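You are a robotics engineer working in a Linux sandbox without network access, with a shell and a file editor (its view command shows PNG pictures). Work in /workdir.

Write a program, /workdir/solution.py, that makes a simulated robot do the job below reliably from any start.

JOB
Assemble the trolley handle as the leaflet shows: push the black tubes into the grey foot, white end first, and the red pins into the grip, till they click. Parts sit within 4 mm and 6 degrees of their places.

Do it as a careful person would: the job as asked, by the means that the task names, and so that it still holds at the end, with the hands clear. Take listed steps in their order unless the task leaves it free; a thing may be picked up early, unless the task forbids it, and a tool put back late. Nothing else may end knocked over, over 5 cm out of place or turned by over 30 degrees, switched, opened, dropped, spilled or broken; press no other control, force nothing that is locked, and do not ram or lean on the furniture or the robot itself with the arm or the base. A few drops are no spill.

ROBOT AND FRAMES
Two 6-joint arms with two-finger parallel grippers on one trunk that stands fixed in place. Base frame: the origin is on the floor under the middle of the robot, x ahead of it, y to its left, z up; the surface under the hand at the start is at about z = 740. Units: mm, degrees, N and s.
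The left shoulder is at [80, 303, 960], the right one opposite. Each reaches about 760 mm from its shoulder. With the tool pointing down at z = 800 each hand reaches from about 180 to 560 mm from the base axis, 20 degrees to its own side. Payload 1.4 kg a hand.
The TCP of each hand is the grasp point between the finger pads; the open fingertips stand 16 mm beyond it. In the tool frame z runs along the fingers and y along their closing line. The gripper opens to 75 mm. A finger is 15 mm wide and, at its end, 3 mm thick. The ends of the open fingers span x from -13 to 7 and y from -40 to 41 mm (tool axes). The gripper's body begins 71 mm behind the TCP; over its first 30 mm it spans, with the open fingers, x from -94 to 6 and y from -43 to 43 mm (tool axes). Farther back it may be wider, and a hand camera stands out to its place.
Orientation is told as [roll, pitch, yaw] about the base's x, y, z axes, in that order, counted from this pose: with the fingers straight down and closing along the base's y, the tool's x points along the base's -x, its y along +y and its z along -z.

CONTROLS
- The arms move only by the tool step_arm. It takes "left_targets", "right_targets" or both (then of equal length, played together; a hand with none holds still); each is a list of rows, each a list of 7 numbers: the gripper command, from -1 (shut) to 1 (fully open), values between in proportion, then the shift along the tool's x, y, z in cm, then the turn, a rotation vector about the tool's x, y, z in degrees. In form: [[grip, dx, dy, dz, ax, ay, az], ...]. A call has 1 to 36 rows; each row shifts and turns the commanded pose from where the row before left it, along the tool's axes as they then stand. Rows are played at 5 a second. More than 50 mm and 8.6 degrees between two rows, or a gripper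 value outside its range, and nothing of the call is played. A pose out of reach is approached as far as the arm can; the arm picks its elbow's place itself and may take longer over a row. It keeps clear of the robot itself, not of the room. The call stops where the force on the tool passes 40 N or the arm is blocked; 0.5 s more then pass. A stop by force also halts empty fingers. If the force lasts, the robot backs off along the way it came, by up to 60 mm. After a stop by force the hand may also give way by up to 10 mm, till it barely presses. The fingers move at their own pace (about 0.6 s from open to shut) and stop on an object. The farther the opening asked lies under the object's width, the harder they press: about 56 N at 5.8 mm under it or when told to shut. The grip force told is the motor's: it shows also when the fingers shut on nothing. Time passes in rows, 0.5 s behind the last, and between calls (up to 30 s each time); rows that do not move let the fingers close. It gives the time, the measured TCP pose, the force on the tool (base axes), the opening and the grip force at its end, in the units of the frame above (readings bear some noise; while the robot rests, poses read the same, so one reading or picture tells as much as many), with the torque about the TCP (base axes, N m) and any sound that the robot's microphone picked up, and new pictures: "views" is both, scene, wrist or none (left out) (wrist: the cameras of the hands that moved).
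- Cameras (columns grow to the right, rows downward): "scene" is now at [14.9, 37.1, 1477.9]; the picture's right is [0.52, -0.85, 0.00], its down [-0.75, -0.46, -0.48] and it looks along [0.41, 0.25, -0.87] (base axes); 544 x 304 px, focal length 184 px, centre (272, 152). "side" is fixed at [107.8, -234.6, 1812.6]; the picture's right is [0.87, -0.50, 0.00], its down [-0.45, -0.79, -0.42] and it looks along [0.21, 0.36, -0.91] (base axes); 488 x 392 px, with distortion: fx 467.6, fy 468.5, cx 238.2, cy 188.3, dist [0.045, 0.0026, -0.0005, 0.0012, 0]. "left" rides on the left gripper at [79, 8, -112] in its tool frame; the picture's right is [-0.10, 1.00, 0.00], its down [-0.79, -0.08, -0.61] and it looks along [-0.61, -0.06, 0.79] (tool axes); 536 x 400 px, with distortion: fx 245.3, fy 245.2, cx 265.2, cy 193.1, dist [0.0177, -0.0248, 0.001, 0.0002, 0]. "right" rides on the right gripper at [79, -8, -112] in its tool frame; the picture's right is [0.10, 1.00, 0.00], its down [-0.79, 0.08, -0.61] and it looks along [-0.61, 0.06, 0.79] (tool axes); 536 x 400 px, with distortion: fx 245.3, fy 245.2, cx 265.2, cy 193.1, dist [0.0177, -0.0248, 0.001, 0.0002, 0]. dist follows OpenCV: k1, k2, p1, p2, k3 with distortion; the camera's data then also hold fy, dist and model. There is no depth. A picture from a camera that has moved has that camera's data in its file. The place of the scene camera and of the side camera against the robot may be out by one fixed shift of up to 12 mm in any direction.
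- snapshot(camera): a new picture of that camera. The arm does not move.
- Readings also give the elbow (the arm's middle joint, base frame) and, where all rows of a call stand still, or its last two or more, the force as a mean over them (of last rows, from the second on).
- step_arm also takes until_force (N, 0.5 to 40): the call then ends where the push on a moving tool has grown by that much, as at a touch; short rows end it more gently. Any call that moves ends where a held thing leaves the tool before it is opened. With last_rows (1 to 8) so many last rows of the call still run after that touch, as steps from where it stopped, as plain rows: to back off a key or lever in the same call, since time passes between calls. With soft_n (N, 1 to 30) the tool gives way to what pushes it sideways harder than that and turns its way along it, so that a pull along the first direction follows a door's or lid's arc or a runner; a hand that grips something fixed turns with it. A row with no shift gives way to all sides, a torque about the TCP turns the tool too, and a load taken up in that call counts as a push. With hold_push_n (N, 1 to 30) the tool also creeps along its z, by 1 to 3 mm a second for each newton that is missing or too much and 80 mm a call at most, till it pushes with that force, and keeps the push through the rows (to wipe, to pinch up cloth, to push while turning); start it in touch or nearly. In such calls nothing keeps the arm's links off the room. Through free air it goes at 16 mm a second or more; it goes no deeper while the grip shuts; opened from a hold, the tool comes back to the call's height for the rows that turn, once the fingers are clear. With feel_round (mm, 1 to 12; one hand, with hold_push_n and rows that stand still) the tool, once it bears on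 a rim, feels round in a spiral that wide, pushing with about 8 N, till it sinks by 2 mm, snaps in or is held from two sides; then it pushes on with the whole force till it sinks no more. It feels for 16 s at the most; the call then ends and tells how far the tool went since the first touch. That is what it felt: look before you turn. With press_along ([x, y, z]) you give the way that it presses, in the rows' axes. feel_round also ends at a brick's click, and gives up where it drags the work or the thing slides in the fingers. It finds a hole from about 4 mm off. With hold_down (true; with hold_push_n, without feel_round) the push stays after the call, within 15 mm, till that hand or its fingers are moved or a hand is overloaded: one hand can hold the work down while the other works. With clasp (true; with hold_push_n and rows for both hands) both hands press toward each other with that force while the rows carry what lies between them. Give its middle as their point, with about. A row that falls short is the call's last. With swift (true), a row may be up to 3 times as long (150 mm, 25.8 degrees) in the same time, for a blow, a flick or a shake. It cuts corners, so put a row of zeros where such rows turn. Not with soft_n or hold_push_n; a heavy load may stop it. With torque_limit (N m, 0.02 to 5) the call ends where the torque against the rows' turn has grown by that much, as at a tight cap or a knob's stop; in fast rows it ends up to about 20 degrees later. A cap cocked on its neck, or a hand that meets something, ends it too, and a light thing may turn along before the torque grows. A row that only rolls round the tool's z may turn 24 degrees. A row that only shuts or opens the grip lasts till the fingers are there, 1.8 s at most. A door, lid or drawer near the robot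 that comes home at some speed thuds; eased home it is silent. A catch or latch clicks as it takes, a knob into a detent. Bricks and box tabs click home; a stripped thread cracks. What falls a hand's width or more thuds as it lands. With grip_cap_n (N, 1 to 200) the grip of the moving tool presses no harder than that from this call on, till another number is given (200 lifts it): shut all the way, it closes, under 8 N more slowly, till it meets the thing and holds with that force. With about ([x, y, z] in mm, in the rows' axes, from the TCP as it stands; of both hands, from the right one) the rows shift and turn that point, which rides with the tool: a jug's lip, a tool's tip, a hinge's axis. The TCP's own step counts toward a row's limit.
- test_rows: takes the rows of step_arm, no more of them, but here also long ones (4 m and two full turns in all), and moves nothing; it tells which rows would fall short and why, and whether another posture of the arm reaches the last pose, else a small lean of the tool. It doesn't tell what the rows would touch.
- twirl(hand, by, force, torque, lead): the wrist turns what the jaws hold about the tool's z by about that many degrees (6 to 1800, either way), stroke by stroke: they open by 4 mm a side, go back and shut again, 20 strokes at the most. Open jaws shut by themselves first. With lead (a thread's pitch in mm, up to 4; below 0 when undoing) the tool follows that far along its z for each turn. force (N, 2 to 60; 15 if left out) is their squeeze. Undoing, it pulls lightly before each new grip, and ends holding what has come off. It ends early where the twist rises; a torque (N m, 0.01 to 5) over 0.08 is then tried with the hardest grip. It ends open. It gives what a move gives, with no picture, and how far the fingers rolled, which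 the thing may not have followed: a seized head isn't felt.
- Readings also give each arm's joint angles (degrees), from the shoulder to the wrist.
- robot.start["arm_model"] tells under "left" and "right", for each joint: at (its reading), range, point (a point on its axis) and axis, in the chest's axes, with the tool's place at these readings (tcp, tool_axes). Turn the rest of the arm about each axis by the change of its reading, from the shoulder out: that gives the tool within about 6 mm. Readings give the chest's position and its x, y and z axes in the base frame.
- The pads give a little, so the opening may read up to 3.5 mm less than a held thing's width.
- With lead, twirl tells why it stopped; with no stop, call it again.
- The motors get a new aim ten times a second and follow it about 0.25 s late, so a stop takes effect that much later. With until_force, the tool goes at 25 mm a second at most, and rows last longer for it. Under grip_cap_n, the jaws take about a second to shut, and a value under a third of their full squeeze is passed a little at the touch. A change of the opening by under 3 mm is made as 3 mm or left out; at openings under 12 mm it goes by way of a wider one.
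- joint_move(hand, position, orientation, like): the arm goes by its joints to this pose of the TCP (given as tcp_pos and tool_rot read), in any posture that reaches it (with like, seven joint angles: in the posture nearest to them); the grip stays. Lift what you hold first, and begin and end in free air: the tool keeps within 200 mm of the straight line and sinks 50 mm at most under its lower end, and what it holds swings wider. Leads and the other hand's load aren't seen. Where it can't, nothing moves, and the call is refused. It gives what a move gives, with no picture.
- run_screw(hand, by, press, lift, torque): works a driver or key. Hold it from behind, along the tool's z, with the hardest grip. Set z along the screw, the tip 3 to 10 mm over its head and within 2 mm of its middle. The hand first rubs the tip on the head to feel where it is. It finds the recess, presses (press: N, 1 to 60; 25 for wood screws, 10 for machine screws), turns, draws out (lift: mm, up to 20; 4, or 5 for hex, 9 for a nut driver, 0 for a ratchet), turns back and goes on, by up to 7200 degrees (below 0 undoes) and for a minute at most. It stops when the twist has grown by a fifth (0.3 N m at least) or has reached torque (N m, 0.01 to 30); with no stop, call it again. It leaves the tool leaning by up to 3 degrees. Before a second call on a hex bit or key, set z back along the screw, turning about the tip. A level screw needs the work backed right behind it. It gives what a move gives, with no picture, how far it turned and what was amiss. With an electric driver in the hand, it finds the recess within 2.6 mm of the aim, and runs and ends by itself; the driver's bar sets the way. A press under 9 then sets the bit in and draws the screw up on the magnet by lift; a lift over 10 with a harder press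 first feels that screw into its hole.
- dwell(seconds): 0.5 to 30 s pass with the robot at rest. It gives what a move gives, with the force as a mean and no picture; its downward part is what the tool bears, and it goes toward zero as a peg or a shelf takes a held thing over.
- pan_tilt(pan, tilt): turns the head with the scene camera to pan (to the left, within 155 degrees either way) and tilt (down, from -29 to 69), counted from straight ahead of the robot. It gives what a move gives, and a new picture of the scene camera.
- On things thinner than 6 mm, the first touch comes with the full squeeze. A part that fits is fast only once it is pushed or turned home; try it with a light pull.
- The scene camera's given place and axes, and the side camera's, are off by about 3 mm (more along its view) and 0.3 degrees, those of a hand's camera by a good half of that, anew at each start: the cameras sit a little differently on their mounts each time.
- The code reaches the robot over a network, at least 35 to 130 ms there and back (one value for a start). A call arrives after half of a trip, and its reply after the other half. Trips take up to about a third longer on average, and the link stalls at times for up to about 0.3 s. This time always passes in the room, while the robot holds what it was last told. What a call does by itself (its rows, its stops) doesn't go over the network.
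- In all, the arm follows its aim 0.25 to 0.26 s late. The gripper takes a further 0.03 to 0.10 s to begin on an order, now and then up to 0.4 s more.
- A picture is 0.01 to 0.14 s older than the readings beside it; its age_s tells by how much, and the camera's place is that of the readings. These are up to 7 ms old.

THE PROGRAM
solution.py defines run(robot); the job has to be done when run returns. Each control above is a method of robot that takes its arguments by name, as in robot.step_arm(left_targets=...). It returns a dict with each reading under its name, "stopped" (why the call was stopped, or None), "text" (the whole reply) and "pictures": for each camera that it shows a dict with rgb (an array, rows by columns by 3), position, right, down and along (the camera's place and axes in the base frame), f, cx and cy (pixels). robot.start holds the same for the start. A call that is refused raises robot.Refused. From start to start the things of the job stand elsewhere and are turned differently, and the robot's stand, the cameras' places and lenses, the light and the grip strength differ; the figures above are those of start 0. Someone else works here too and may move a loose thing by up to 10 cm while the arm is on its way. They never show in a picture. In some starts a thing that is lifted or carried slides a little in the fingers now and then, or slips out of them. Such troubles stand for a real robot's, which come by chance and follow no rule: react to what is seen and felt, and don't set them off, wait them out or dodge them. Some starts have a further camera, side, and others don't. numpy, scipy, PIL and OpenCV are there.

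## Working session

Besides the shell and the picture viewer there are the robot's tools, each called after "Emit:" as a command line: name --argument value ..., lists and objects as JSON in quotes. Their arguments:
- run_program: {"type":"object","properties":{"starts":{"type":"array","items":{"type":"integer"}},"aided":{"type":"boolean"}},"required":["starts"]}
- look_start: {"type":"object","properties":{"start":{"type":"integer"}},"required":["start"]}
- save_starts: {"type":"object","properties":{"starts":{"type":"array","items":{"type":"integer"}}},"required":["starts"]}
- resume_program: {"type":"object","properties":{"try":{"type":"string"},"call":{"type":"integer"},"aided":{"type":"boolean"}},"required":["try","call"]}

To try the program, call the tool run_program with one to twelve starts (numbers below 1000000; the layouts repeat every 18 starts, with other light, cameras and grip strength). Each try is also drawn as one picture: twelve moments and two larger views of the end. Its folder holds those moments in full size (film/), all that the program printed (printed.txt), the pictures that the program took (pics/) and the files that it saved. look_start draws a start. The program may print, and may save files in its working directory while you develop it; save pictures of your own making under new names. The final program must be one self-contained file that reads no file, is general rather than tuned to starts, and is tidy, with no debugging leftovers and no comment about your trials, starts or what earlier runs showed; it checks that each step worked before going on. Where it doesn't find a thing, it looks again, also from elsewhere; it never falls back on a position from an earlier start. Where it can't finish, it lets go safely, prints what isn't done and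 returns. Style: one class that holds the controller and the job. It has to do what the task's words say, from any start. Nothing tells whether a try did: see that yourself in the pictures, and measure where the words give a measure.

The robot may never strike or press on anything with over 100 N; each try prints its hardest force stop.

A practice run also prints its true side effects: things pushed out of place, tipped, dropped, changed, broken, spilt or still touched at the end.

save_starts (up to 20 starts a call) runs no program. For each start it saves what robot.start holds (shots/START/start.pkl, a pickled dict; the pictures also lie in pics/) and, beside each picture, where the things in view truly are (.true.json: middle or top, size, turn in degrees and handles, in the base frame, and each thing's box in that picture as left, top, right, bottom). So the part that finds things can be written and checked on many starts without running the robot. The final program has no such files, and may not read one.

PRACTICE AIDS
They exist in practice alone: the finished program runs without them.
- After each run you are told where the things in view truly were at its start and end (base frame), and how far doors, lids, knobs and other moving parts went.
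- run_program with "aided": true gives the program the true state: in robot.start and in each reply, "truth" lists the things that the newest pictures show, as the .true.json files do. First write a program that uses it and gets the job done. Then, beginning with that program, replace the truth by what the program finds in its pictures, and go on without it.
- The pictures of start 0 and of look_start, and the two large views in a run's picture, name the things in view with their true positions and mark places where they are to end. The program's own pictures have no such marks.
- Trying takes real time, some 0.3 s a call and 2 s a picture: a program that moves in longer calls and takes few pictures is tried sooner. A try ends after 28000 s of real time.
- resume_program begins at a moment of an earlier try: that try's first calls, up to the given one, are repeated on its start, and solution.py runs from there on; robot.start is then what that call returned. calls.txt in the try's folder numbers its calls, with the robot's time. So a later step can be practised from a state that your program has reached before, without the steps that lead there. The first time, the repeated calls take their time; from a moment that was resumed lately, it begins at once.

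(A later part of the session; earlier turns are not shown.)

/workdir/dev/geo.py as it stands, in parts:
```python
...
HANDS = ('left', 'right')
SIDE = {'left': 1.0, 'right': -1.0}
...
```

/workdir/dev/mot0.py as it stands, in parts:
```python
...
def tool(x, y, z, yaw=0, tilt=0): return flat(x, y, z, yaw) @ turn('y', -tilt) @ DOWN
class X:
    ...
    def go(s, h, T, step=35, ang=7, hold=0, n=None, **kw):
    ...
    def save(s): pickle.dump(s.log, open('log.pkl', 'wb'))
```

```bash
cd /workdir; cat dev/vis.py dev/fitdev.py
```

```text
# ---------------------------------------------------------------- pictures

GAMMA = 2.2


def finger_solids(width):
    solids = []
    for s in (-1, 1):
        cuts = [block((6, far), (s * width / 2, s * (width / 2 + thick)), [z])
                for z, far, thick in ((16, -6, 3), (-9, -24, 9), (-48, -60, 25), (-56, -92, 26), (-69, -92, 26))]
        solids += [np.vstack(cuts[0:2]), np.vstack(cuts[1:3]), np.vstack(cuts[2:5])]
    return solids


def hand_solids(width):
    """Fingers, body and motor of a hand in the tool's frame."""
    return finger_solids(width) + [block((-94, 5), (-46, 46), (-101, -62)), block((-75, -13), (-31, 31), (-250, -101))]


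def camera_pose(picture):
    T = shift(*picture['position'])
    u, _, v = np.linalg.svd(np.c_[picture['right'], picture['down'], picture['along']])
    T[:3, :3] = u @ v
    return T


def make_view(picture):
    rgb = picture['rgb'].astype(np.float32)
    soft = cv2.GaussianBlur(rgb, (0, 0), 0.7)
    logs = np.log(soft + 8)
    blue, light = logs[..., 2] - logs[..., 0], logs.mean(2)
    lit = light > np.log(60)
    counts, bins = np.histogram(blue[lit & (blue > 0.14)], np.arange(0.14, 1.0, 0.01))
    mat_blue = bins[np.convolve(counts, np.ones(7), 'same').argmax()] + 0.005
    like = lit & (np.abs(blue - mat_blue) < 0.06)
    mat_light = np.median(light[like]) if like.any() else 5.0
    mat = np.clip((blue - mat_blue + 0.2) / 0.12, 0, 1) * np.clip((light - mat_light + 0.85) / 0.3, 0, 1)
    shades = np.dstack([rgb.mean(2), 0.7 * (soft[..., 2] - soft[..., 0]), mat]).astype(np.float32)
    return NS(rgb=rgb, shades=shades, mat=mat.astype(np.float32), blue=blue - mat_blue, light=light - mat_light,
              red=np.clip((logs[..., 0] - logs[..., 1] - 0.3) / 0.4, 0, 1), pose=camera_pose(picture),
              focal=np.array([picture['f'], picture.get('fy', picture['f'])]), centre=np.array([picture['cx'], picture['cy']]) - 0.5,
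              dist=np.asarray(picture.get('dist', np.zeros(5)), float), size=np.array(rgb.shape[1::-1]), covered=np.zeros(rgb.shape[:2], np.uint8))


def project(view, points):
    """Pixels of points given in the camera's frame."""
    z = np.maximum(points[..., 2], 1.0)
    x, y = points[..., 0] / z, points[..., 1] / z
    r2 = np.minimum(x * x + y * y, 2.6)
    k1, k2, p1, p2, k3 = view.dist
    radial = 1 + r2 * (k1 + r2 * (k2 + r2 * k3))
    bent = np.stack([x * radial + 2 * p1 * x * y + p2 * (r2 + 2 * x * x), y * radial + p1 * (r2 + 2 * y * y) + 2 * p2 * x * y], -1)
    return bent * view.focal + view.centre


def paint(view, solids, T, canvas):
    """Fill the outlines of convex solids whose frame stands at T in the camera's."""
    for solid in solids:
        p = apply(T, solid)
        ahead, behind = p[p[:, 2] > 8], p[p[:, 2] <= 8]
        if len(ahead) and len(behind):
            a, b = np.repeat(ahead, len(behind), 0), np.tile(behind, (len(ahead), 1))
            ahead = np.vstack([ahead, a + (b - a) * ((a[:, 2] - 8) / (a[:, 2] - b[:, 2]))[:, None]])
        if len(ahead):
            cv2.fillConvexPoly(canvas, cv2.convexHull(np.clip(project(view, ahead) * 8, -1e5, 1e5).astype(np.int32)), 1, shift=3)
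    return canvas


def lookup(image, pixels):
    flat_pixels = pixels.reshape(len(pixels), -1, 2).astype(np.float32)
    out = cv2.remap(image, flat_pixels, None, cv2.INTER_LINEAR, borderMode=cv2.BORDER_REPLICATE)
    return out.reshape(pixels.shape[:-1] + image.shape[2:])


def pixel_rates(view, T, points):
    """How the points' pixels move with a twist of their frame (mm and degrees)."""
    p = apply(T, points)
    lens = np.zeros((len(p), 2, 3))
    lens[:, 0, 0], lens[:, 1, 1] = view.focal[0] / p[:, 2], view.focal[1] / p[:, 2]
    lens[:, :, 2] = -view.focal * p[:, :2] / p[:, 2:] ** 2
    by_shift = lens @ T[:3, :3]
    return np.concatenate([by_shift, np.radians(np.cross(points[:, None], by_shift))], 2)


def visible_edges(view, shape, T, others=(), covered=None):
    """The edge points that the camera can see of a shape at T; others lists (planes, pose, margin) of what may hide them."""
    eye = inv(T)[:3, 3]
    sight = eye - shape.point
    distance = np.linalg.norm(sight, axis=1)
    facing = np.einsum('nk,njk->nj', sight / distance[:, None], shape.faces)
    rim = (facing[:, 0] * facing[:, 1] < 0) & ~shape.hollow
    p = apply(T, shape.point)
    pixel = project(view, p)
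    ok = np.where(shape.smooth, rim, facing.max(1) > np.where(shape.drawn, 0.25, 0.02))
    ok &= (p[:, 2] > 25) & (pixel > 3).all(1) & (pixel < view.size - 4).all(1)
    i = np.flatnonzero(ok)
    i = i[(view.covered if covered is None else covered)[pixel[i, 1].astype(int), pixel[i, 0].astype(int)] == 0]
    if len(i):
        i = i[~ray_hits(shape.planes, eye, shape.point[i], 1 - 0.6 / distance[i], -0.1)]
    for planes, pose, margin in others:
        if len(i):
            back = inv(pose)
            i = i[~ray_hits(planes, back[:3, 3], apply(back, p[i]), 1 - 1 / distance[i], margin)]
    tangent = (project(view, apply(T, shape.point[i] + 0.2 * shape.along[i])) - pixel[i]) / 0.2
    span = np.linalg.norm(tangent, axis=1)
    i, tangent, span = i[span > 0.05], tangent[span > 0.05], span[span > 0.05]
    if not len(i):
        return None
    tangent /= span[:, None]
    normal = np.c_[-tangent[:, 1], tangent[:, 0]]
    across = np.c_[normal / view.focal, np.zeros(len(i))] * p[i, 2:]
    body = [ray_hits(shape.planes, eye, shape.point[i] + s * 1.2 * across @ T[:3, :3], 9.0) for s in (1, -1)]
    normal[body[0] & ~body[1]] *= -1
    return NS(index=i, point=shape.point[i], pixel=pixel[i], normal=normal, tangent=tangent, border=body[0] != body[1],
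              weight=span * shape.length[i], rim=rim[i])


def edge_profiles(view, edges, reach):
    """Edge strength and likeness to the mat along each point's normal, every half pixel."""
    steps = np.arange(-reach - 2.5, reach + 2.6, 0.5)
    line = edges.pixel[:, None] + steps[None, :, None] * edges.normal[:, None]
    shades = sum(lookup(view.shades, line + t * edges.tangent[:, None]) for t in (-1.2, 0, 1.2)) / 3
    slope = (shades[:, 7:-3] - shades[:, 3:-7]) / 2
    linear = (np.maximum(shades[..., 0], 1) / 128) ** GAMMA
    return NS(steps=steps[5:-5], strength=np.hypot(slope[..., 0], slope[..., 1]), rise=slope[..., 0], sharp=np.hypot((linear[:, 7:-3] - linear[:, 3:-7]) * 64 / GAMMA, 0.5 * slope[..., 1]),
              inside=shades[:, :-10, 2], outside=shades[:, 10:, 2], shades=shades)

def coarse(view, items, spread, cov=None):
    """items: (shape, T_cam). returns the camera correction (twist in the camera frame) by silhouette contrast"""
    P, N, W = [], [], []
    for shape, T in items:
        e = visible_edges(view, shape, T)
        if e is None: continue
        k = e.border
        if getattr(shape, 'mirror', False):
            k = (np.abs(e.point[:, 2] - 6.5) < .1) & ~shape.drawn[e.index]
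            mid = project(view, apply(T, e.point * [0, 0.9, 1]))
            e.normal *= np.sign(((e.pixel - mid) * e.normal).sum(1))[:, None]
        P.append(apply(T, e.point[k])); N.append(e.normal[k]); W.append(e.weight[k])
    if not P: return np.eye(4), 0
    P, N, W = np.vstack(P), np.vstack(N), np.concatenate(W)
    rng = np.random.default_rng(0)
    k = rng.choice(len(P), 400, p=W / W.sum()); P, N = P[k], N[k]
    mean = np.zeros(6); C = np.diag(np.array(spread, float) ** 2); S0 = np.array(spread, float)
    for blur, n in ((5, 3000), (3.5, 1000), (2.5, 800), (1.5, 600), (1, 600), (1, 400)):
        m = cv2.GaussianBlur(view.mat, (0, 0), blur)
        th = rng.multivariate_normal(mean, C, n); th[0] = mean
        Q = P[None] + th[:, None, :3] + np.cross(np.radians(th[:, None, 3:]), P[None])
        u = project(view, Q)
        sc = (lookup(m, u + N * (blur + 1)) - lookup(m, u - N * (blur + 1))).mean(1) - 0.002 * ((th / S0) ** 2).sum(1)
        top = np.argsort(-sc)[:20]
        mean = th[top[:8]].mean(0); C = np.cov(th[top].T) * 1.3 + np.diag(S0 ** 2) * 0.001
    return from_twist(mean), sc.max()

def match(view, shape, T, reach, others=()):
    e = visible_edges(view, shape, T, others)
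    if e is None: return None
    pr = edge_profiles(view, e, reach)
    g = pr.sharp; g0 = pr.strength
    peak = np.zeros_like(g, bool); peak[:, 1:-1] = (g[:, 1:-1] >= g[:, :-2]) & (g[:, 1:-1] > g[:, 2:])
    sc = peak * g0 ** 2 / (g0 ** 2 + 25) * np.exp(-0.5 * (pr.steps / (0.7 * reach)) ** 2)
    k = np.clip(sc.argmax(1), 1, g.shape[1] - 2); r = np.arange(len(k))
    a, b, c = g[r, k - 1], g[r, k], g[r, k + 1]
    off = pr.steps[k] + 0.25 * (a - c) / np.minimum(a - 2 * b + c, -1e-6)
    b = g0[r, k]
    w = peak[r, k] * b ** 2 / (b ** 2 + 25) * (b > 2.0) * e.weight
    d = e.pixel[:, None] - e.pixel[None]
    ac = np.abs(np.einsum('ijk,ik->ij', d, e.normal)); al = np.abs(np.einsum('ijk,ik->ij', d, e.tangent))
    crowd = ((ac > 0.3) & (ac < 2.2) & (al < e.weight[None] / 2 + 0.5) & (np.abs(e.normal @ e.normal.T) > 0.9)).any(1)
    w = w * np.where(crowd, np.where(e.border, 0.3, 0.0), 1)
    if getattr(shape, 'mirror', False): w = w * (e.point[:, 2] > 6.4)
    e.off, e.w, e.g = np.clip(off, -reach, reach), w, b
    e.target = e.pixel + e.normal * e.off[:, None]
    return e

def draw(view, items, scale=3, gamma=0.7):
    im = cv2.resize((255 * (view.rgb[..., ::-1] / 255) ** gamma).astype(np.uint8), None, fx=scale, fy=scale, interpolation=cv2.INTER_CUBIC)
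    for shape, T in items:
        e = visible_edges(view, shape, T)
        if e is None: continue
        for u, b in zip(e.pixel, e.border): cv2.circle(im, tuple((((u + 0.5) * scale - 0.5) * 8).astype(int)), 7, (0, 255, 255) if b else (0, 0, 255), -1, cv2.LINE_AA, 3)
    return im

KIND = {'handle foot': 'foot', 'guide bezel': 'bezel', 'hand grip': 'grip', 'outer tube': 'outer', 'inner tube': 'inner', 'lock pin': 'pin', 'pin block': 'block'}
HALF = dict(foot=13, bezel=13, grip=13, outer=9, inner=6.5)
def truth_parts(truth):
    out = []
    for t in truth:
        k = KIND.get(t['name'])
        if k in HALF:
            T = flat(t['centre'][0], t['centre'][1], TABLE + HALF[k], t['yaw'] + (90 if k == 'grip' else 0))
            if k == 'grip': T = T @ shift(0, 1.5, 0)
            out.append((k, T))
    return out
def tcp_of(l, h):
    T = shift(*l[h + '_tcp_pos']); T[:3, :3] = Rotation.from_euler('xyz', l[h + '_tool_rot'], degrees=True).as_matrix(); return T @ DOWN
def wrist_view(l, h):
    v = make_view(l['pictures'][h]); v.tcp = tcp_of(l, h); v.mount = inv(v.tcp) @ v.pose; v.hand = h
    v.covered = cv2.dilate(paint(v, hand_solids(l[h + '_gripper_width']), inv(v.mount), v.covered), np.ones((17, 17), np.uint8))
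    v.q = inverse(h, v.tcp)[0]
    return v
```

View /workdir/start0/pics/000_scene.png

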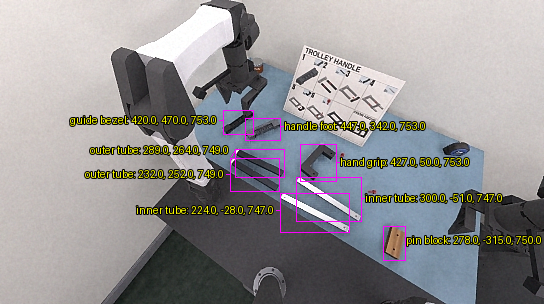

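View /workdir/start0/pics/000_side.png

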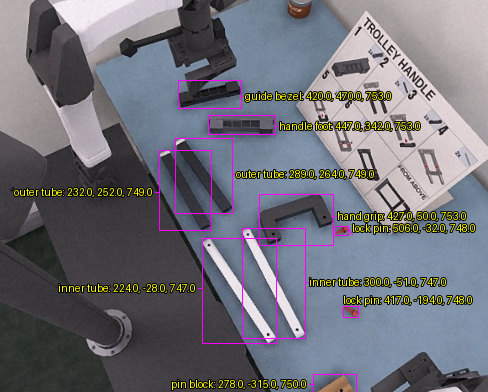

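```bash
cd /workdir; cat dev/bundle.py dev/fiterr.py; cat shots/0/pics/*scene*.true.json | head -c 3000; ls runs/006_start0 runs/006_start0/* | head -40
```

```text
import sys,pickle;sys.path.insert(0,'dev')
import lib
from lib import *
import inspect, scipy.sparse as sp, scipy.sparse.linalg as spl
np.set_printoptions(precision=1,suppress=True,linewidth=200)
src=inspect.getsource(make_shape).replace("length / count, k]","length / count, k, a, b, (i + 0.5) / count]").replace("planes=planes,","planes=planes, rows=rows[keep],")
exec(src)
def shape_with_d(kind,p):
    so,mk=build(kind,p); s=make_shape(so,mk); s.mirror=kind=='inner'
    def verts(so,mk): return np.vstack(so+[np.array([a,b]) for a,b,n in mk])
    V=verts(so,mk); sid=np.concatenate([np.full(len(x),i) for i,x in enumerate(so)]+[[-1,-1] for m in mk])
    from scipy.spatial import cKDTree
    tr=cKDTree(np.c_[V,sid*1000.]); k=s.rows[:,13:14]*1000
    ia=tr.query(np.c_[s.rows[:,14:17],k])[1]; ib=tr.query(np.c_[s.rows[:,17:20],k])[1]; t=s.rows[:,20:21]
    D=[]
    for n in p:
        dV=(verts(*build(kind,{**p,n:p[n]+.01}))-V)/.01; D.append(dV[ia]*(1-t)+dV[ib]*t)
    s.D=np.stack(D,2); return s
P={k:dict(v) for k,v in P0.items()}
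SH={k:shape_with_d(k,p) for k,p in P.items()}
views=[];scenes=[]
for run in sys.argv[1:]:
    run,_,sel=run.partition(':')
    L=pickle.load(open(f'runs/{run}/log.pkl','rb'))
    tr=[l for l in L if l.get('tag')=='scene']
    if sel: tr=[pickle.load(open('runs/006_start0/log.pkl','rb'))[3]]; L=[L[i] for i in eval(sel)]
    parts=[list(x)+[x[1].copy()] for x in truth_parts(tr[0]['truth'])]; scenes.append(parts)
    for l in L:
        if l.get('tag','view')!='view' or not l['pictures']: continue
        h=list(l['pictures'])[0]; v=wrist_view(l,h); v.parts=parts; v.scene=len(scenes)-1; v.run=run; v.force=l[h+'_ft_force']; v.cmd=l.get('cmd',{}).get(h)
        D,sc=coarse(v,[(SH[k],inv(v.pose)@T) for k,T,_ in parts],[6,6,6,3,3,2.5])
        v.C=v.pose@inv(D); v.sc=sc
        if sc>0.4: views.append(v)
        else: print('skip',run,sc)
        del v.blue,v.light,v.red; v.rgb=v.rgb.astype(np.uint8)
print(len(views))
pidx={};n=6*len(views)
for s in scenes:
    for p in s: pidx[id(p)]=n; n+=3
sidx={}
for k in P: sidx[k]=n; n+=len(P[k])
for it,reach in enumerate([5,5,4,3,2,2,1.5,1.5]):
    H=np.zeros((n,n));g=np.zeros(n);rs=[]
    for j,v in enumerate(views):
        Ts=[inv(v.C)@p[1] for p in v.parts]; v.H=np.zeros((6,6))
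        for p,T in zip(v.parts,Ts):
            if np.linalg.norm(T[:3,3])>520: continue
            e=match(v,SH[p[0]],T,reach,[(SH[o[0]].planes[:,:],To,1.0) for o,To in zip(v.parts,Ts) if o is not p and o[0]!='foot' and np.linalg.norm(To[:3,3]-T[:3,3])<200])
            if e is None: continue
            Jb=np.einsum('nk,nkj->nj',e.normal,pixel_rates(v,T,e.point))
            Jc=-np.einsum('nk,nkj->nj',e.normal,pixel_rates(v,np.eye(4),apply(T,e.point)))
            Js=np.einsum('nk,nkj->nj',Jb[:,:3],SH[p[0]].D[e.index])
            J=np.c_[Jc,Jb[:,[0,1,5]],Js]; w=e.w/(1+(e.off/(0.3*reach))**2)/3
            if it<2: w=w*np.where(e.border|(p[0]=='inner'),1,0.1)
            ix=np.r_[6*j+np.arange(6),pidx[id(p)]+np.arange(3),sidx[p[0]]+np.arange(len(P[p[0]]))]
            H[np.ix_(ix,ix)]+=J.T@(J*w[:,None]); g[ix]+=J.T@(w*e.off); rs.append(np.abs(e.off[e.w>0.3])); v.H+=Jc.T@(Jc*w[:,None])
        H[6*j:6*j+6,6*j:6*j+6]+=np.diag([.02]*3+[.2]*3)
    for s in scenes:
        for p in s:
            i=pidx[id(p)]; H[i:i+3,i:i+3]+=np.eye(3)*4; g[i:i+3]+=4*to_twist(inv(p[1])@p[2])[[0,1,5]]
    FIX={'foot':['px','pz','py1'],'bezel':['y0','fz'],'grip':['oz','y1'],'outer':['y1','b'],'inner':['y1','b']}
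    for k in P:
        for i,nm in enumerate(P[k]):
            w=1e5 if nm in FIX[k] or it<3 else 10.; H[sidx[k]+i,sidx[k]+i]+=w; g[sidx[k]+i]+=w*(P0[k][nm]-P[k][nm])
    d=np.linalg.solve(H,g)
    for j,v in enumerate(views): v.C=v.C@from_twist(d[6*j:6*j+6])
    for s in scenes:
        for p in s: i=pidx[id(p)]; p[1]=p[1]@flat(d[i],d[i+1],0,d[i+2])
    for k in P:
        for i,nm in enumerate(P[k]): P[k][nm]+=d[sidx[k]+i]
    SH={k:shape_with_d(k,p) for k,p in P.items()}
    print(it,np.median(np.concatenate(rs)),flush=True)
for k in P: print(k,{a:round(float(b),2) for a,b in P[k].items()})
pickle.dump(dict(P=P,views=[dict(run=v.run,hand=v.hand,q=v.q,tcp=v.tcp,mount=v.mount,C=v.C,H=v.H,force=v.force,cmd=v.cmd) for v in views],scenes=scenes),open('tmp/bundle.pkl','wb'))
for j,v in enumerate(views[-16:]): cv2.imwrite(f'tmp/ov{j:02d}.png',draw(v,[(SH[k],inv(v.C)@T) for k,T,_ in v.parts],3))
import sys,pickle;sys.path.insert(0,'dev')
from lib import *
from scipy.optimize import least_squares
np.set_printoptions(precision=2,suppress=True,linewidth=200)
B=pickle.load(open('tmp/bundle.pkl','rb'))
MASS=[(1,(0,0,130),1.3),(2,(-55,0,120),1.0),(3,(0,0,40),0.45),(4,(0,0,0),0.35),(5,(0,0,70),0.7)]
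def grav(h,q):
    F=joint_frames(h,q); J=jacobian(h,F); t=np.zeros(6)
    for k,c,m in MASS:
        p=apply(F[k],c)
        for j in range(k+1): t[j]+=J[3:,j]@np.cross(p-F[j][:3,3],[0,0,-9.81*m])/1000
    return t
for run in ('006_start0','006_start13','006_start15'):
  for h in HANDS:
    V=[v for v in B['views'] if v['run']==run and v['hand']==h]
    for v in V:
        v['tau']=grav(h,v['q']); cov=np.linalg.inv(v['H']/4+np.eye(6)*1e-3)+np.diag([.3**2]*3+[.06**2]*3); v['L']=np.linalg.cholesky(np.linalg.inv(cov)).T
    def res(x,mode,raw=False):
        o=[]
        for v in V:
            q=v['q']+x[:6]
            if 'c' in mode: q=q+x[12:18]*v['tau']
            if 'b' in mode: q=q+x[18:24]*np.tanh(v['tau']/0.05)
            if 's' in mode: q=q+x[30:36]*(v['q']-[0,35,100,45,90,0])/100
            if 'd' in mode: q=q+x[30:36]*np.clip(inverse(h,v['cmd'])[0]-v['q'],-.2,.2)/.2
            C=forward(h,q)@from_twist(x[6:12])@v['mount']
            C=from_twist(np.r_[x[24:27],x[27:30]*('r' in mode)])@C
            e=to_twist(inv(v['C'])@C); o.append(e if raw else v['L']@e)
        if raw: return np.array(o)
        return np.r_[np.concatenate(o),x[:6]/3,x[6:9]/2,x[9:12]/.3,x[12:18]/1,x[18:24]/.5,x[24:27]/20,x[27:30]/.5,x[30:]/1]
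    out=[]
    for mode in ('','r','b','s','d','cbs','c'):
        r=least_squares(res,np.zeros(36),args=(mode,),loss='soft_l1'); x=r.x; out.append((mode,round(r.cost)))
        if mode=='d': dd=x[30:]
    print(run,h,out,'\n   off',x[:6],'mnt',x[6:12],'c',x[12:18],'base',x[24:27],'d',dd,'\n   med',np.median(abs(res(x,mode,True)),0))
{"time_s": 0.0, "things": [{"name": "handle foot", "centre": [447.0, 342.0, 753.0], "size": [176.0, 26.0, 40.0], "yaw": -30.0, "tilt": 90, "foot_top_z": [740.0, 766.0], "box": [245, 118, 280, 140]}, {"name": "guide bezel", "centre": [420.0, 470.0, 753.0], "size": [168.0, 26.0, 30.0], "yaw": -15.0, "tilt": 90, "foot_top_z": [740.0, 766.0], "box": [223, 110, 253, 134]}, {"name": "inner tube", "centre": [224.0, -28.0, 747.0], "size": [21.0, 13.0, 270.0], "yaw": 4.0, "tilt": 90, "foot_top_z": [740.0, 753.0], "box": [280, 193, 349, 232]}, {"name": "inner tube", "centre": [300.0, -51.0, 747.0], "size": [21.0, 13.0, 270.0], "yaw": -4.0, "tilt": 90, "foot_top_z": [740.0, 753.0], "box": [296, 177, 361, 221]}, {"name": "hand grip", "centre": [427.0, 50.0, 753.0], "size": [81.0, 161.0, 26.0], "yaw": 79.0, "tilt": 0, "foot_top_z": [740.0, 766.0], "box": [300, 144, 336, 181]}, {"name": "outer tube", "centre": [232.0, 252.0, 749.0], "size": [26.0, 18.0, 230.0], "yaw": -1.0, "tilt": 90, "foot_top_z": [740.0, 758.0], "box": [230, 158, 279, 191]}, {"name": "outer tube", "centre": [289.0, 264.0, 749.0], "size": [26.0, 18.0, 230.0], "yaw": 4.0, "tilt": 90, "foot_top_z": [740.0, 758.0], "box": [235, 149, 284, 177]}, {"name": "lock pin", "centre": [417.0, -194.0, 748.0], "size": [15.0, 15.0, 31.0], "yaw": -60.0, "tilt": 93, "foot_top_z": [740.0, 756.0]}, {"name": "lock pin", "centre": [506.0, -32.0, 748.0], "size": [15.0, 15.0, 31.0], "yaw": -4.0, "tilt": 93, "foot_top_z":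 [740.0, 756.0]}, {"name": "pin block", "centre": [278.0, -315.0, 750.0], "size": [44.0, 96.0, 20.0], "yaw": -90.0, "tilt": 0, "foot_top_z": [740.0, 760.0], "box": [383, 226, 405, 260]}]}runs/006_start0/calls.txt
runs/006_start0/film.png
runs/006_start0/log.pkl
runs/006_start0/printed.txt
runs/006_start0/solution.py

runs/006_start0:
calls.txt
film
film.png
log.pkl
pics
printed.txt
solution.py

runs/006_start0/film:
00_0s.png
01_10s.png
02_29s.png
03_41s.png
04_54s.png
05_66s.png
06_82s.png
07_96s.png
08_109s.png
09_121s.png
10_144s.png
11_152s.png

runs/006_start0/pics:
000_left.json
000_left.png
000_right.json
000_right.png
000_scene.json
000_scene.png
000_side.json
000_side.png
003_scene.json
003_scene.png
```

```bash
cd /workdir; ls tmp runs/004_start0/pics runs/005_start0/pics | head -120; python3 - <<'E'
import json,glob
for s in range(18):
    th={}
    for f in glob.glob(f'shots/{s}/pics/*.true.json'):
        for t in json.load(open(f))['things']:
            th[(t['name'],tuple(t['centre']))]=t
    print(s,' '.join(f"{k[0].split()[-1][:3] if 'tube' not in k[0] else k[0][:3]}({k[1][0]:.0f},{k[1][1]:.0f},{t['yaw']:.0f})" for k,t in sorted(th.items())))
E
```

```text
runs/004_start0/pics:
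000_left.json
000_left.png
000_right.json
000_right.png
000_scene.json
000_scene.png
000_side.json
000_side.png
005_left.json
005_left.png
007_left.json
007_left.png
009_left.json
009_left.png
010_left.json
010_left.png
012_left.json
012_left.png
013_left.json
013_left.png
015_left.json
015_left.png
016_left.json
016_left.png
018_left.json
018_left.png
020_left.json
020_left.png
021_left.json
021_left.png
023_left.json
023_left.png
024_right.json
024_right.png
025_right.json
025_right.png
027_right.json
027_right.png

runs/005_start0/pics:
000_left.json
000_left.png
000_right.json
000_right.png
000_scene.json
000_scene.png
000_side.json
000_side.png
002_left.json
002_left.png
003_left.json
003_left.png
005_left.json
005_left.png
006_left.json
006_left.png
007_left.json
007_left.png
009_left.json
009_left.png
010_left.json
010_left.png
011_left.json
011_left.png
013_left.json
013_left.png
014_left.json
014_left.png
015_left.json
015_left.png
016_left.json
016_left.png
018_left.json
018_left.png
019_left.json
019_left.png
021_left.json
021_left.png
022_left.json
022_left.png
025_left.json
025_left.png
026_left.json
026_left.png
029_left.json
029_left.png
030_left.json
030_left.png
031_left.json
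031_left.png
033_left.json
033_left.png
034_left.json
034_left.png
035_left.json
035_left.png
037_left.json
037_left.png
041_right.json
041_right.png
042_right.json
042_right.png
043_right.json
043_right.png
047_left.json
047_left.png
050_left.json
050_left.png

tmp:
a.png
b.png
bundle.pkl
c.png
lay.py
leaf.png
ov00.png
ov01.png
ov02.png
0 bez(420,470,-15) gri(427,50,79) foo(447,342,-30) inn(224,-28,4) inn(300,-51,-4) pin(417,-194,-60) pin(506,-32,-4) out(232,252,-1) out(289,264,4) blo(278,-315,-90)
1 bez(458,533,-6) gri(476,44,-93) foo(491,398,-16) inn(297,-14,9) inn(354,-50,0) pin(412,-120,177) pin(531,-208,-173) out(288,354,8) out(354,338,3) blo(328,-265,-90)
2 bez(651,332,16) gri(594,-425,122) foo(543,220,22) inn(343,-202,4) inn(511,-90,-2) pin(452,-325,159) pin(571,-194,-114) out(320,194,-2) out(409,244,2) blo(378,-415,-90)
3 bez(515,407,-31) gri(687,-431,56) foo(507,272,3) inn(300,-167,6) inn(480,-142,-14) pin(481,-322,-113) pin(613,-303,116) out(280,231,-6) out(344,164,-2) blo(328,-365,-90)
4 bez(467,373,35) gri(586,-345,-2) foo(569,263,0) inn(311,-28,2) inn(474,-84,-3) pin(451,-367,-13) pin(599,-72,-10) out(323,251,6) out(405,179,-8) blo(378,-315,-90)
5 bez(390,504,17) gri(443,-338,66) foo(463,338,18) inn(242,-12,9) inn(359,-69,10) pin(377,107,-169) pin(476,-121,160) out(242,363,5) out(324,217,-2) blo(278,-265,-90)
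6 bez(596,364,-12) gri(533,-121,138) foo(555,182,-3) inn(344,-136,2) inn(403,-100,-5) pin(341,-335,11) pin(481,-277,-103) out(331,193,-1) out(387,228,6) blo(378,-415,-90)
7 bez(419,513,-26) gri(372,79,-71) foo(381,379,36) inn(182,-19,10) inn(250,-33,-3) pin(498,-97,102) pin(498,63,4) out(196,387,-1) out(252,335,4) blo(228,-265,-90)
8 bez(606,382,13) gri(502,-282,133) foo(500,203,32) inn(290,-64,12) inn(382,-191,0) pin(271,-433,-8) pin(502,-115,-35) out(278,215,-4) out(361,193,0) blo(328,-365,-90)
9 bez(473,443,-1) gri(612,-419,121) foo(593,332,38) inn(345,-126,3) inn(425,-87,-10) pin(497,-97,-121) pin(620,-133,-75) out(326,248,-7) out(453,272,7) blo(378,-315,-90)
10 bez(391,522,19) gri(437,-21,20) foo(379,319,10) inn(176,-14,2) inn(304,19,-5) lea(657,147,-79) pin(233,-139,-55) pin(459,-223,-142) out(183,254,-9) out(255,330,3) blo(228,-265,-90)
11 bez(498,415,-8) gri(585,-374,165) foo(480,286,-21) inn(284,-107,-2) inn(441,-185,5) pin(498,-172,-130) pin(559,-87,-68) out(290,286,-3) out(357,157,3) blo(328,-365,-90)
12 bez(573,470,-15) gri(608,-330,163) foo(475,341,-6) inn(298,-54,5) inn(444,-158,-3) lea(689,46,-94) pin(306,-382,142) pin(545,-159,100) out(310,319,-1) out(446,169,-29) blo(328,-315,-90)
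13 bez(508,532,-24) gri(547,-85,-79) foo(510,347,33) inn(284,-30,3) inn(351,-61,-9) pin(443,8,64) pin(450,-252,175) out(277,335,-1) out(356,329,-15) blo(328,-265,-90)
14 bez(594,512,17) gri(602,-192,-165) foo(520,373,-30) inn(291,-79,8) inn(417,75,-18) pin(397,-339,176) pin(526,3,-109) out(280,290,-1) out(354,354,-7) blo(328,-265,-90)
15 bez(426,530,2) gri(416,110,21) foo(428,387,-32) inn(256,17,-5) inn(313,-43,-1) lea(673,33,-77) pin(362,-189,-67) pin(418,-309,136) out(253,312,-3) out(306,340,3) blo(278,-265,-90)
16 bez(445,373,6) gri(490,-270,89) foo(507,241,-3) inn(286,-189,7) inn(347,-222,3) lea(751,72,-99) pin(271,-487,-128) pin(687,-375,64) out(288,226,-13) out(391,78,-13) blo(328,-415,-90)
17 bez(781,163,-68) gri(278,-545,-36) foo(687,54,-26) inn(247,-85,-38) inn(332,-188,-59) lea(728,-265,-140) pin(416,-220,-164) pin(538,-194,140) out(513,173,-51) out(602,176,-45)
```

View /workdir/tmp/leaf.png

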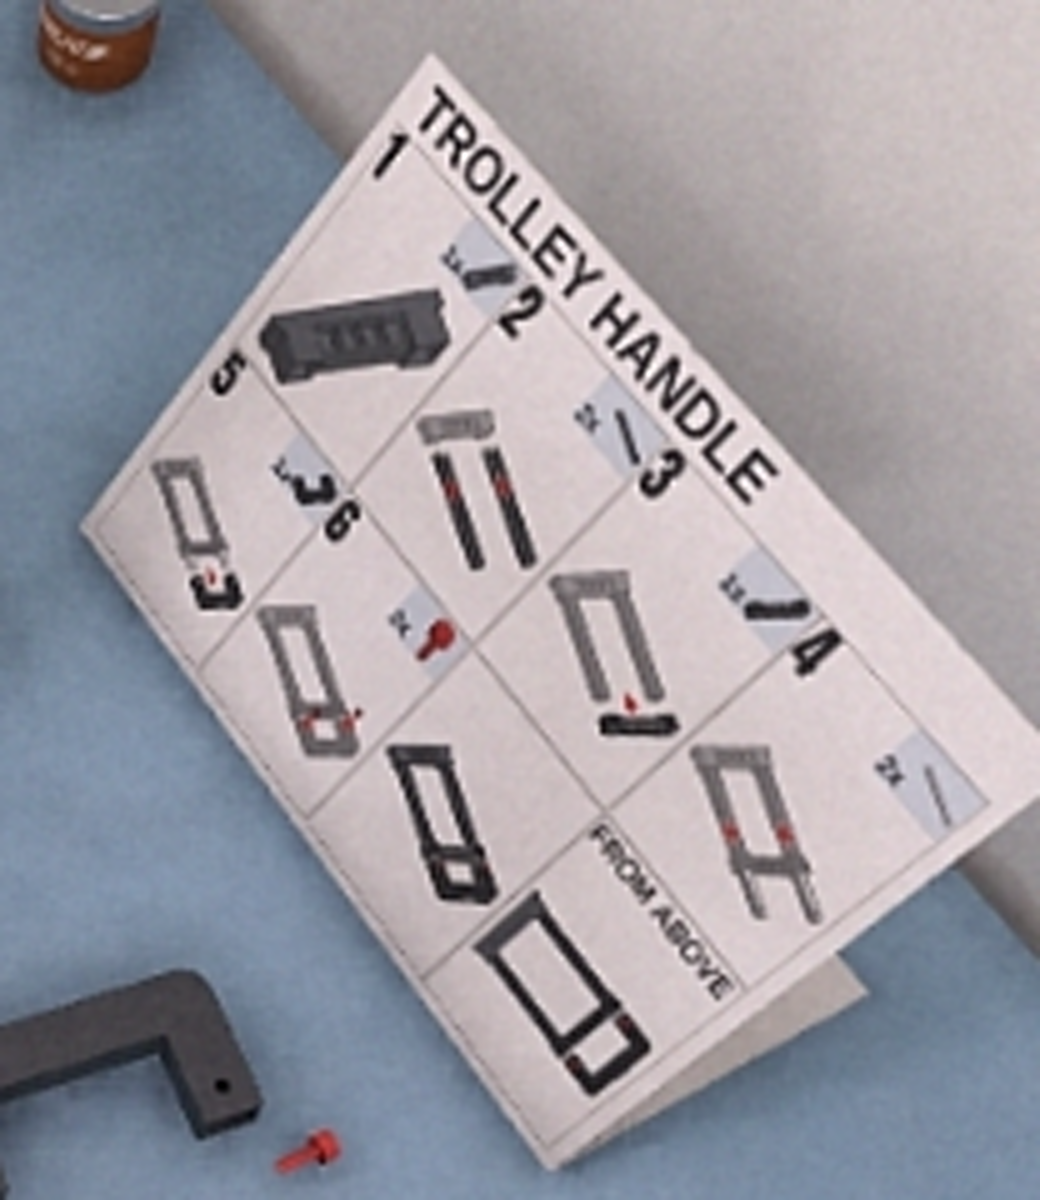

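```bash
cd /workdir; cat runs/007_start0/printed.txt | tail -40; cat runs/007_start0/calls.txt | tail -10; python3 - <<'E'
import pickle
s=pickle.load(open('shots/0/start.pkl','rb'))
for k,v in s.items():
    if k!='pictures': print(k, v if k!='text' else v[:1500])
E
```

```text
press 60.4 right cmd [ 400. -400.  775.] err [ 2.9 -2.6  4.5] dq [-0.01, -0.49, -0.45, 0.26, 0.65, 0.19] F [0.5, 0.0, 0.6] w 0.0 
press 61.6 right cmd [ 400. -400.  765.] err [ 3.3 -3.1  4.5] dq [-0.04, -0.35, -0.7, 0.46, 0.67, 0.06] F [0.0, 0.2, -0.1] w 0.0 
press 62.8 right cmd [ 400. -400.  760.] err [ 2.9 -2.8  5.3] dq [-0.02, -0.63, -0.43, 0.37, 0.65, 0.08] F [0.2, -0.1, 0.8] w 0.0 
press 63.9 right cmd [ 400. -400.  755.] err [ 3.5 -3.   4.6] dq [-0.03, -0.45, -0.58, 0.35, 0.65, 0.07] F [0.3, -0.2, 0.7] w 0.0 
press 65.1 right cmd [ 400. -400.  750.] err [ 3.4 -2.8  5.8] dq [-0.01, -0.65, -0.55, 0.52, 0.65, 0.09] F [0.7, -0.4, 3.6] w 0.0 
press 66.3 right cmd [ 400. -400.  745.] err [ 3.4 -2.9 10.6] dq [-0.02, -1.32, -0.67, 1.3, 0.65, 0.08] F [0.2, -0.2, 5.5] w 0.0 
press 67.5 right cmd [ 400. -400.  740.] err [ 3.4 -2.9 15.4] dq [-0.02, -2.0, -0.77, 2.08, 0.65, 0.08] F [0.4, 0.2, 8.7] w 0.0 
press 68.7 right cmd [ 400. -400.  735.] err [ 3.3 -3.3 20.1] dq [-0.08, -2.68, -0.84, 2.83, 0.65, 0.02] F [-2.3, 0.3, 10.4] w 0.0 
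press 69.9 right cmd [ 400. -400.  730.] err [ 3.3 -3.3 25. ] dq [-0.08, -3.4, -0.89, 3.6, 0.65, 0.02] F [-1.5, 1.2, 12.6] w 0.0 
press 71.1 right cmd [ 400. -400.  725.] err [ 3.4 -3.1 29.7] dq [-0.07, -3.92, -1.22, 4.68, 0.6, 0.03] F [-1.9, 1.3, 15.5] w 0.0 
press 72.3 right cmd [ 400. -400.  720.] err [ 3.4 -3.5 34.6] dq [-0.07, -4.58, -1.36, 5.55, 0.72, 0.03] F [-2.8, 1.3, 18.1] w 0.0 
press 73.5 right cmd [ 400. -400.  710.] err [ 3.5 -3.7 44.2] dq [-0.09, -5.7, -1.92, 7.64, 0.73, 0.0] F [-3.7, 1.8, 24.0] w 0.0 
press 74.7 right cmd [ 400. -400.  700.] err [ 3.5 -3.3 53.7] dq [-0.05, -6.97, -2.18, 9.48, 0.71, 0.05] F [-2.8, 1.9, 29.3] w 0.0 
32 65.1 s step_arm
33 66.3 s step_arm
34 67.5 s step_arm
35 68.7 s step_arm
36 69.9 s step_arm
37 71.1 s step_arm
38 72.3 s step_arm
39 73.5 s step_arm
40 74.7 s step_arm
41 75.9 s step_arm
stopped None
text clock: 0.0
left_tcp_pos: [316.3, 350.3, 1025.4]
left_tool_rot: [0.3, 1.0, -0.4]
left_ft_force: [0.6, 0.9, -0.2]
left_torque: [-0.04, 0.03, 0.01]
left_gripper_width: 75.0
left_grasp_force: 0.0
left_joint angles: [-9.2, 8.7, 0.0, 85.0, 87.2, 90.5, -9.6]
left_elbow: [119.0, 308.9, 1221.0]
right_tcp_pos: [308.2, -375.3, 959.1]
right_tool_rot: [-0.6, 0.4, -0.3]
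right_ft_force: [-1.1, 0.2, -0.2]
right_torque: [-0.02, 0.0, 0.03]
right_gripper_width: 75.0
right_grasp_force: 0.1
right_joint angles: [-14.1, 6.9, 0.0, 102.0, 71.3, 90.7, -13.8]
right_elbow: [110.0, -313.0, 1221.8]
chest position: [0.0, -0.0, 960.0]
chest axes: [[1.0, -0.0004, 0.0], [0.0004, 1.0, 0.0], [0.0, 0.0, 1.0]]
head pan, tilt: [31.4, 61.0]
clock 0.0
left_tcp_pos [316.3, 350.3, 1025.4]
left_tool_rot [0.3, 1.0, -0.4]
left_ft_force [0.6, 0.9, -0.2]
left_torque [-0.04, 0.03, 0.01]
left_gripper_width 75.0
left_grasp_force 0.0
left_joint angles [-9.2, 8.7, 0.0, 85.0, 87.2, 90.5, -9.6]
left_elbow [119.0, 308.9, 1221.0]
right_tcp_pos [308.2, -375.3, 959.1]
right_tool_rot [-0.6, 0.4, -0.3]
right_ft_force [-1.1, 0.2, -0.2]
right_torque [-0.02, 0.0, 0.03]
right_gripper_width 75.0
right_grasp_force 0.1
right_joint angles [-14.1, 6.9, 0.0, 102.0, 71.3, 90.7, -13.8]
right_elbow [110.0, -313.0, 1221.8]
chest position [0.0, -0.0, 960.0]
chest axes [[1.0, -0.0004, 0.0], [0.0004, 1.0, 0.0], [0.0, 0.0, 1.0]]
head pan, tilt [31.4, 61.0]
arm_model {'left': {'at': [-9.18, 8.7, 0.0, 85.04, 87.21, 90.51, -9.57], 'range': [[-148.0, 173.0], [-88.0, 118.0], [0.0, 0.0], [2.0, 175.0], [-88.0, 88.0], [2.0, 178.0], [-118.0, 118.0]], 'point': [[60.0, 300.0, -40.9], [79.7, 303.2, 0.0], [79.7, 303.2, 0.0], [119.2, 309.5, 261.0], [364.4, 349.2, 304.8], [402.1, 355.3, 230.2], [362.5, 349.2, 195.6]], 'axis': [[0.0, 0.0, -1.0], [-0.1596, 0.9872, 0.0], [0.0, 0.0, 0.0], [-0.1596, 0.9872, 0.0], [-0.1596, 0.9872, 0.0], [0.987, 0.1596, -0.0167], [0.0179, -0.0062, 0.9998]], 'slides': [False, False, False, False, False, False, False], 'tcp': [316.2, 350.3, 65.4], 'tool_axes': [[-0.9998, 0.0067, 0.0179], [0.0068, 1.0, 0.0061], [-0.0179, 0.0062, -0.9998]]}, 'right': {'at': [-14.12, 6.9, 0.0, 102.03, 71.29,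 90.68, -13.83], 'range': [[-148.0, 173.0], [-88.0, 118.0], [0.0, 0.0], [2.0, 175.0], [-88.0, 88.0], [2.0, 178.0], [-118.0, 118.0]], 'point': [[60.0, -300.0, -40.9], [79.4, -304.9, 0.0], [79.4, -304.9, 0.0], [110.2, -312.6, 262.1], [353.8, -373.9, 239.3], [391.8, -383.5, 165.2], [353.3, -374.2, 130.0]], 'axis': [[0.0, 0.0, 1.0], [0.244, 0.9698, 0.0], [0.0, 0.0, 0.0], [0.244, 0.9698, 0.0], [0.244, 0.9698, 0.0], [-0.9698, 0.244, 0.0039], [-0.0067, -0.0105, -0.9999]], 'slides': [False, False, False, False, False, False, False], 'tcp': [308.4, -375.4, -0.7], 'tool_axes': [[-1.0, 0.0051, 0.0066], [0.005, 0.9999, -0.0105], [-0.0067, -0.0105, -0.9999]]}}
```

```bash
cd /workdir
cat > tmp/main.py <<'E'

def run(robot):
    x = X(robot)
    try:
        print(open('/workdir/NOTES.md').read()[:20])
    except Exception as e:
        print('cannot read', e)
    for h in HANDS:
        x.go(h, tool(260, 480 * SIDE[h], 980))
    x.last = robot.pan_tilt(pan=0, tilt=58)
    x.log.append(dict(x.last, cmd=dict(x.cmd), tag='scene'))
    x.tag = 'view'
    for h in HANDS:
        s = SIDE[h]
        for p in ((300, 300, 940, 0, -5), (370, 300, 890, -55, 0), (330, 130, 890, 45, 0), (400, 380, 860, 10, 5)):
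            x.go(h, tool(p[0], p[1] * s, p[2], p[3] * s, p[4]), views='wrist', hold=2)
        x.tag = 'move'; x.go(h, tool(260, 480 * s, 980)); x.tag = 'view'
    x.save()
E
cat dev/geo.py dev/mot0.py tmp/main.py > solution.py
```

```text
(no output)
```

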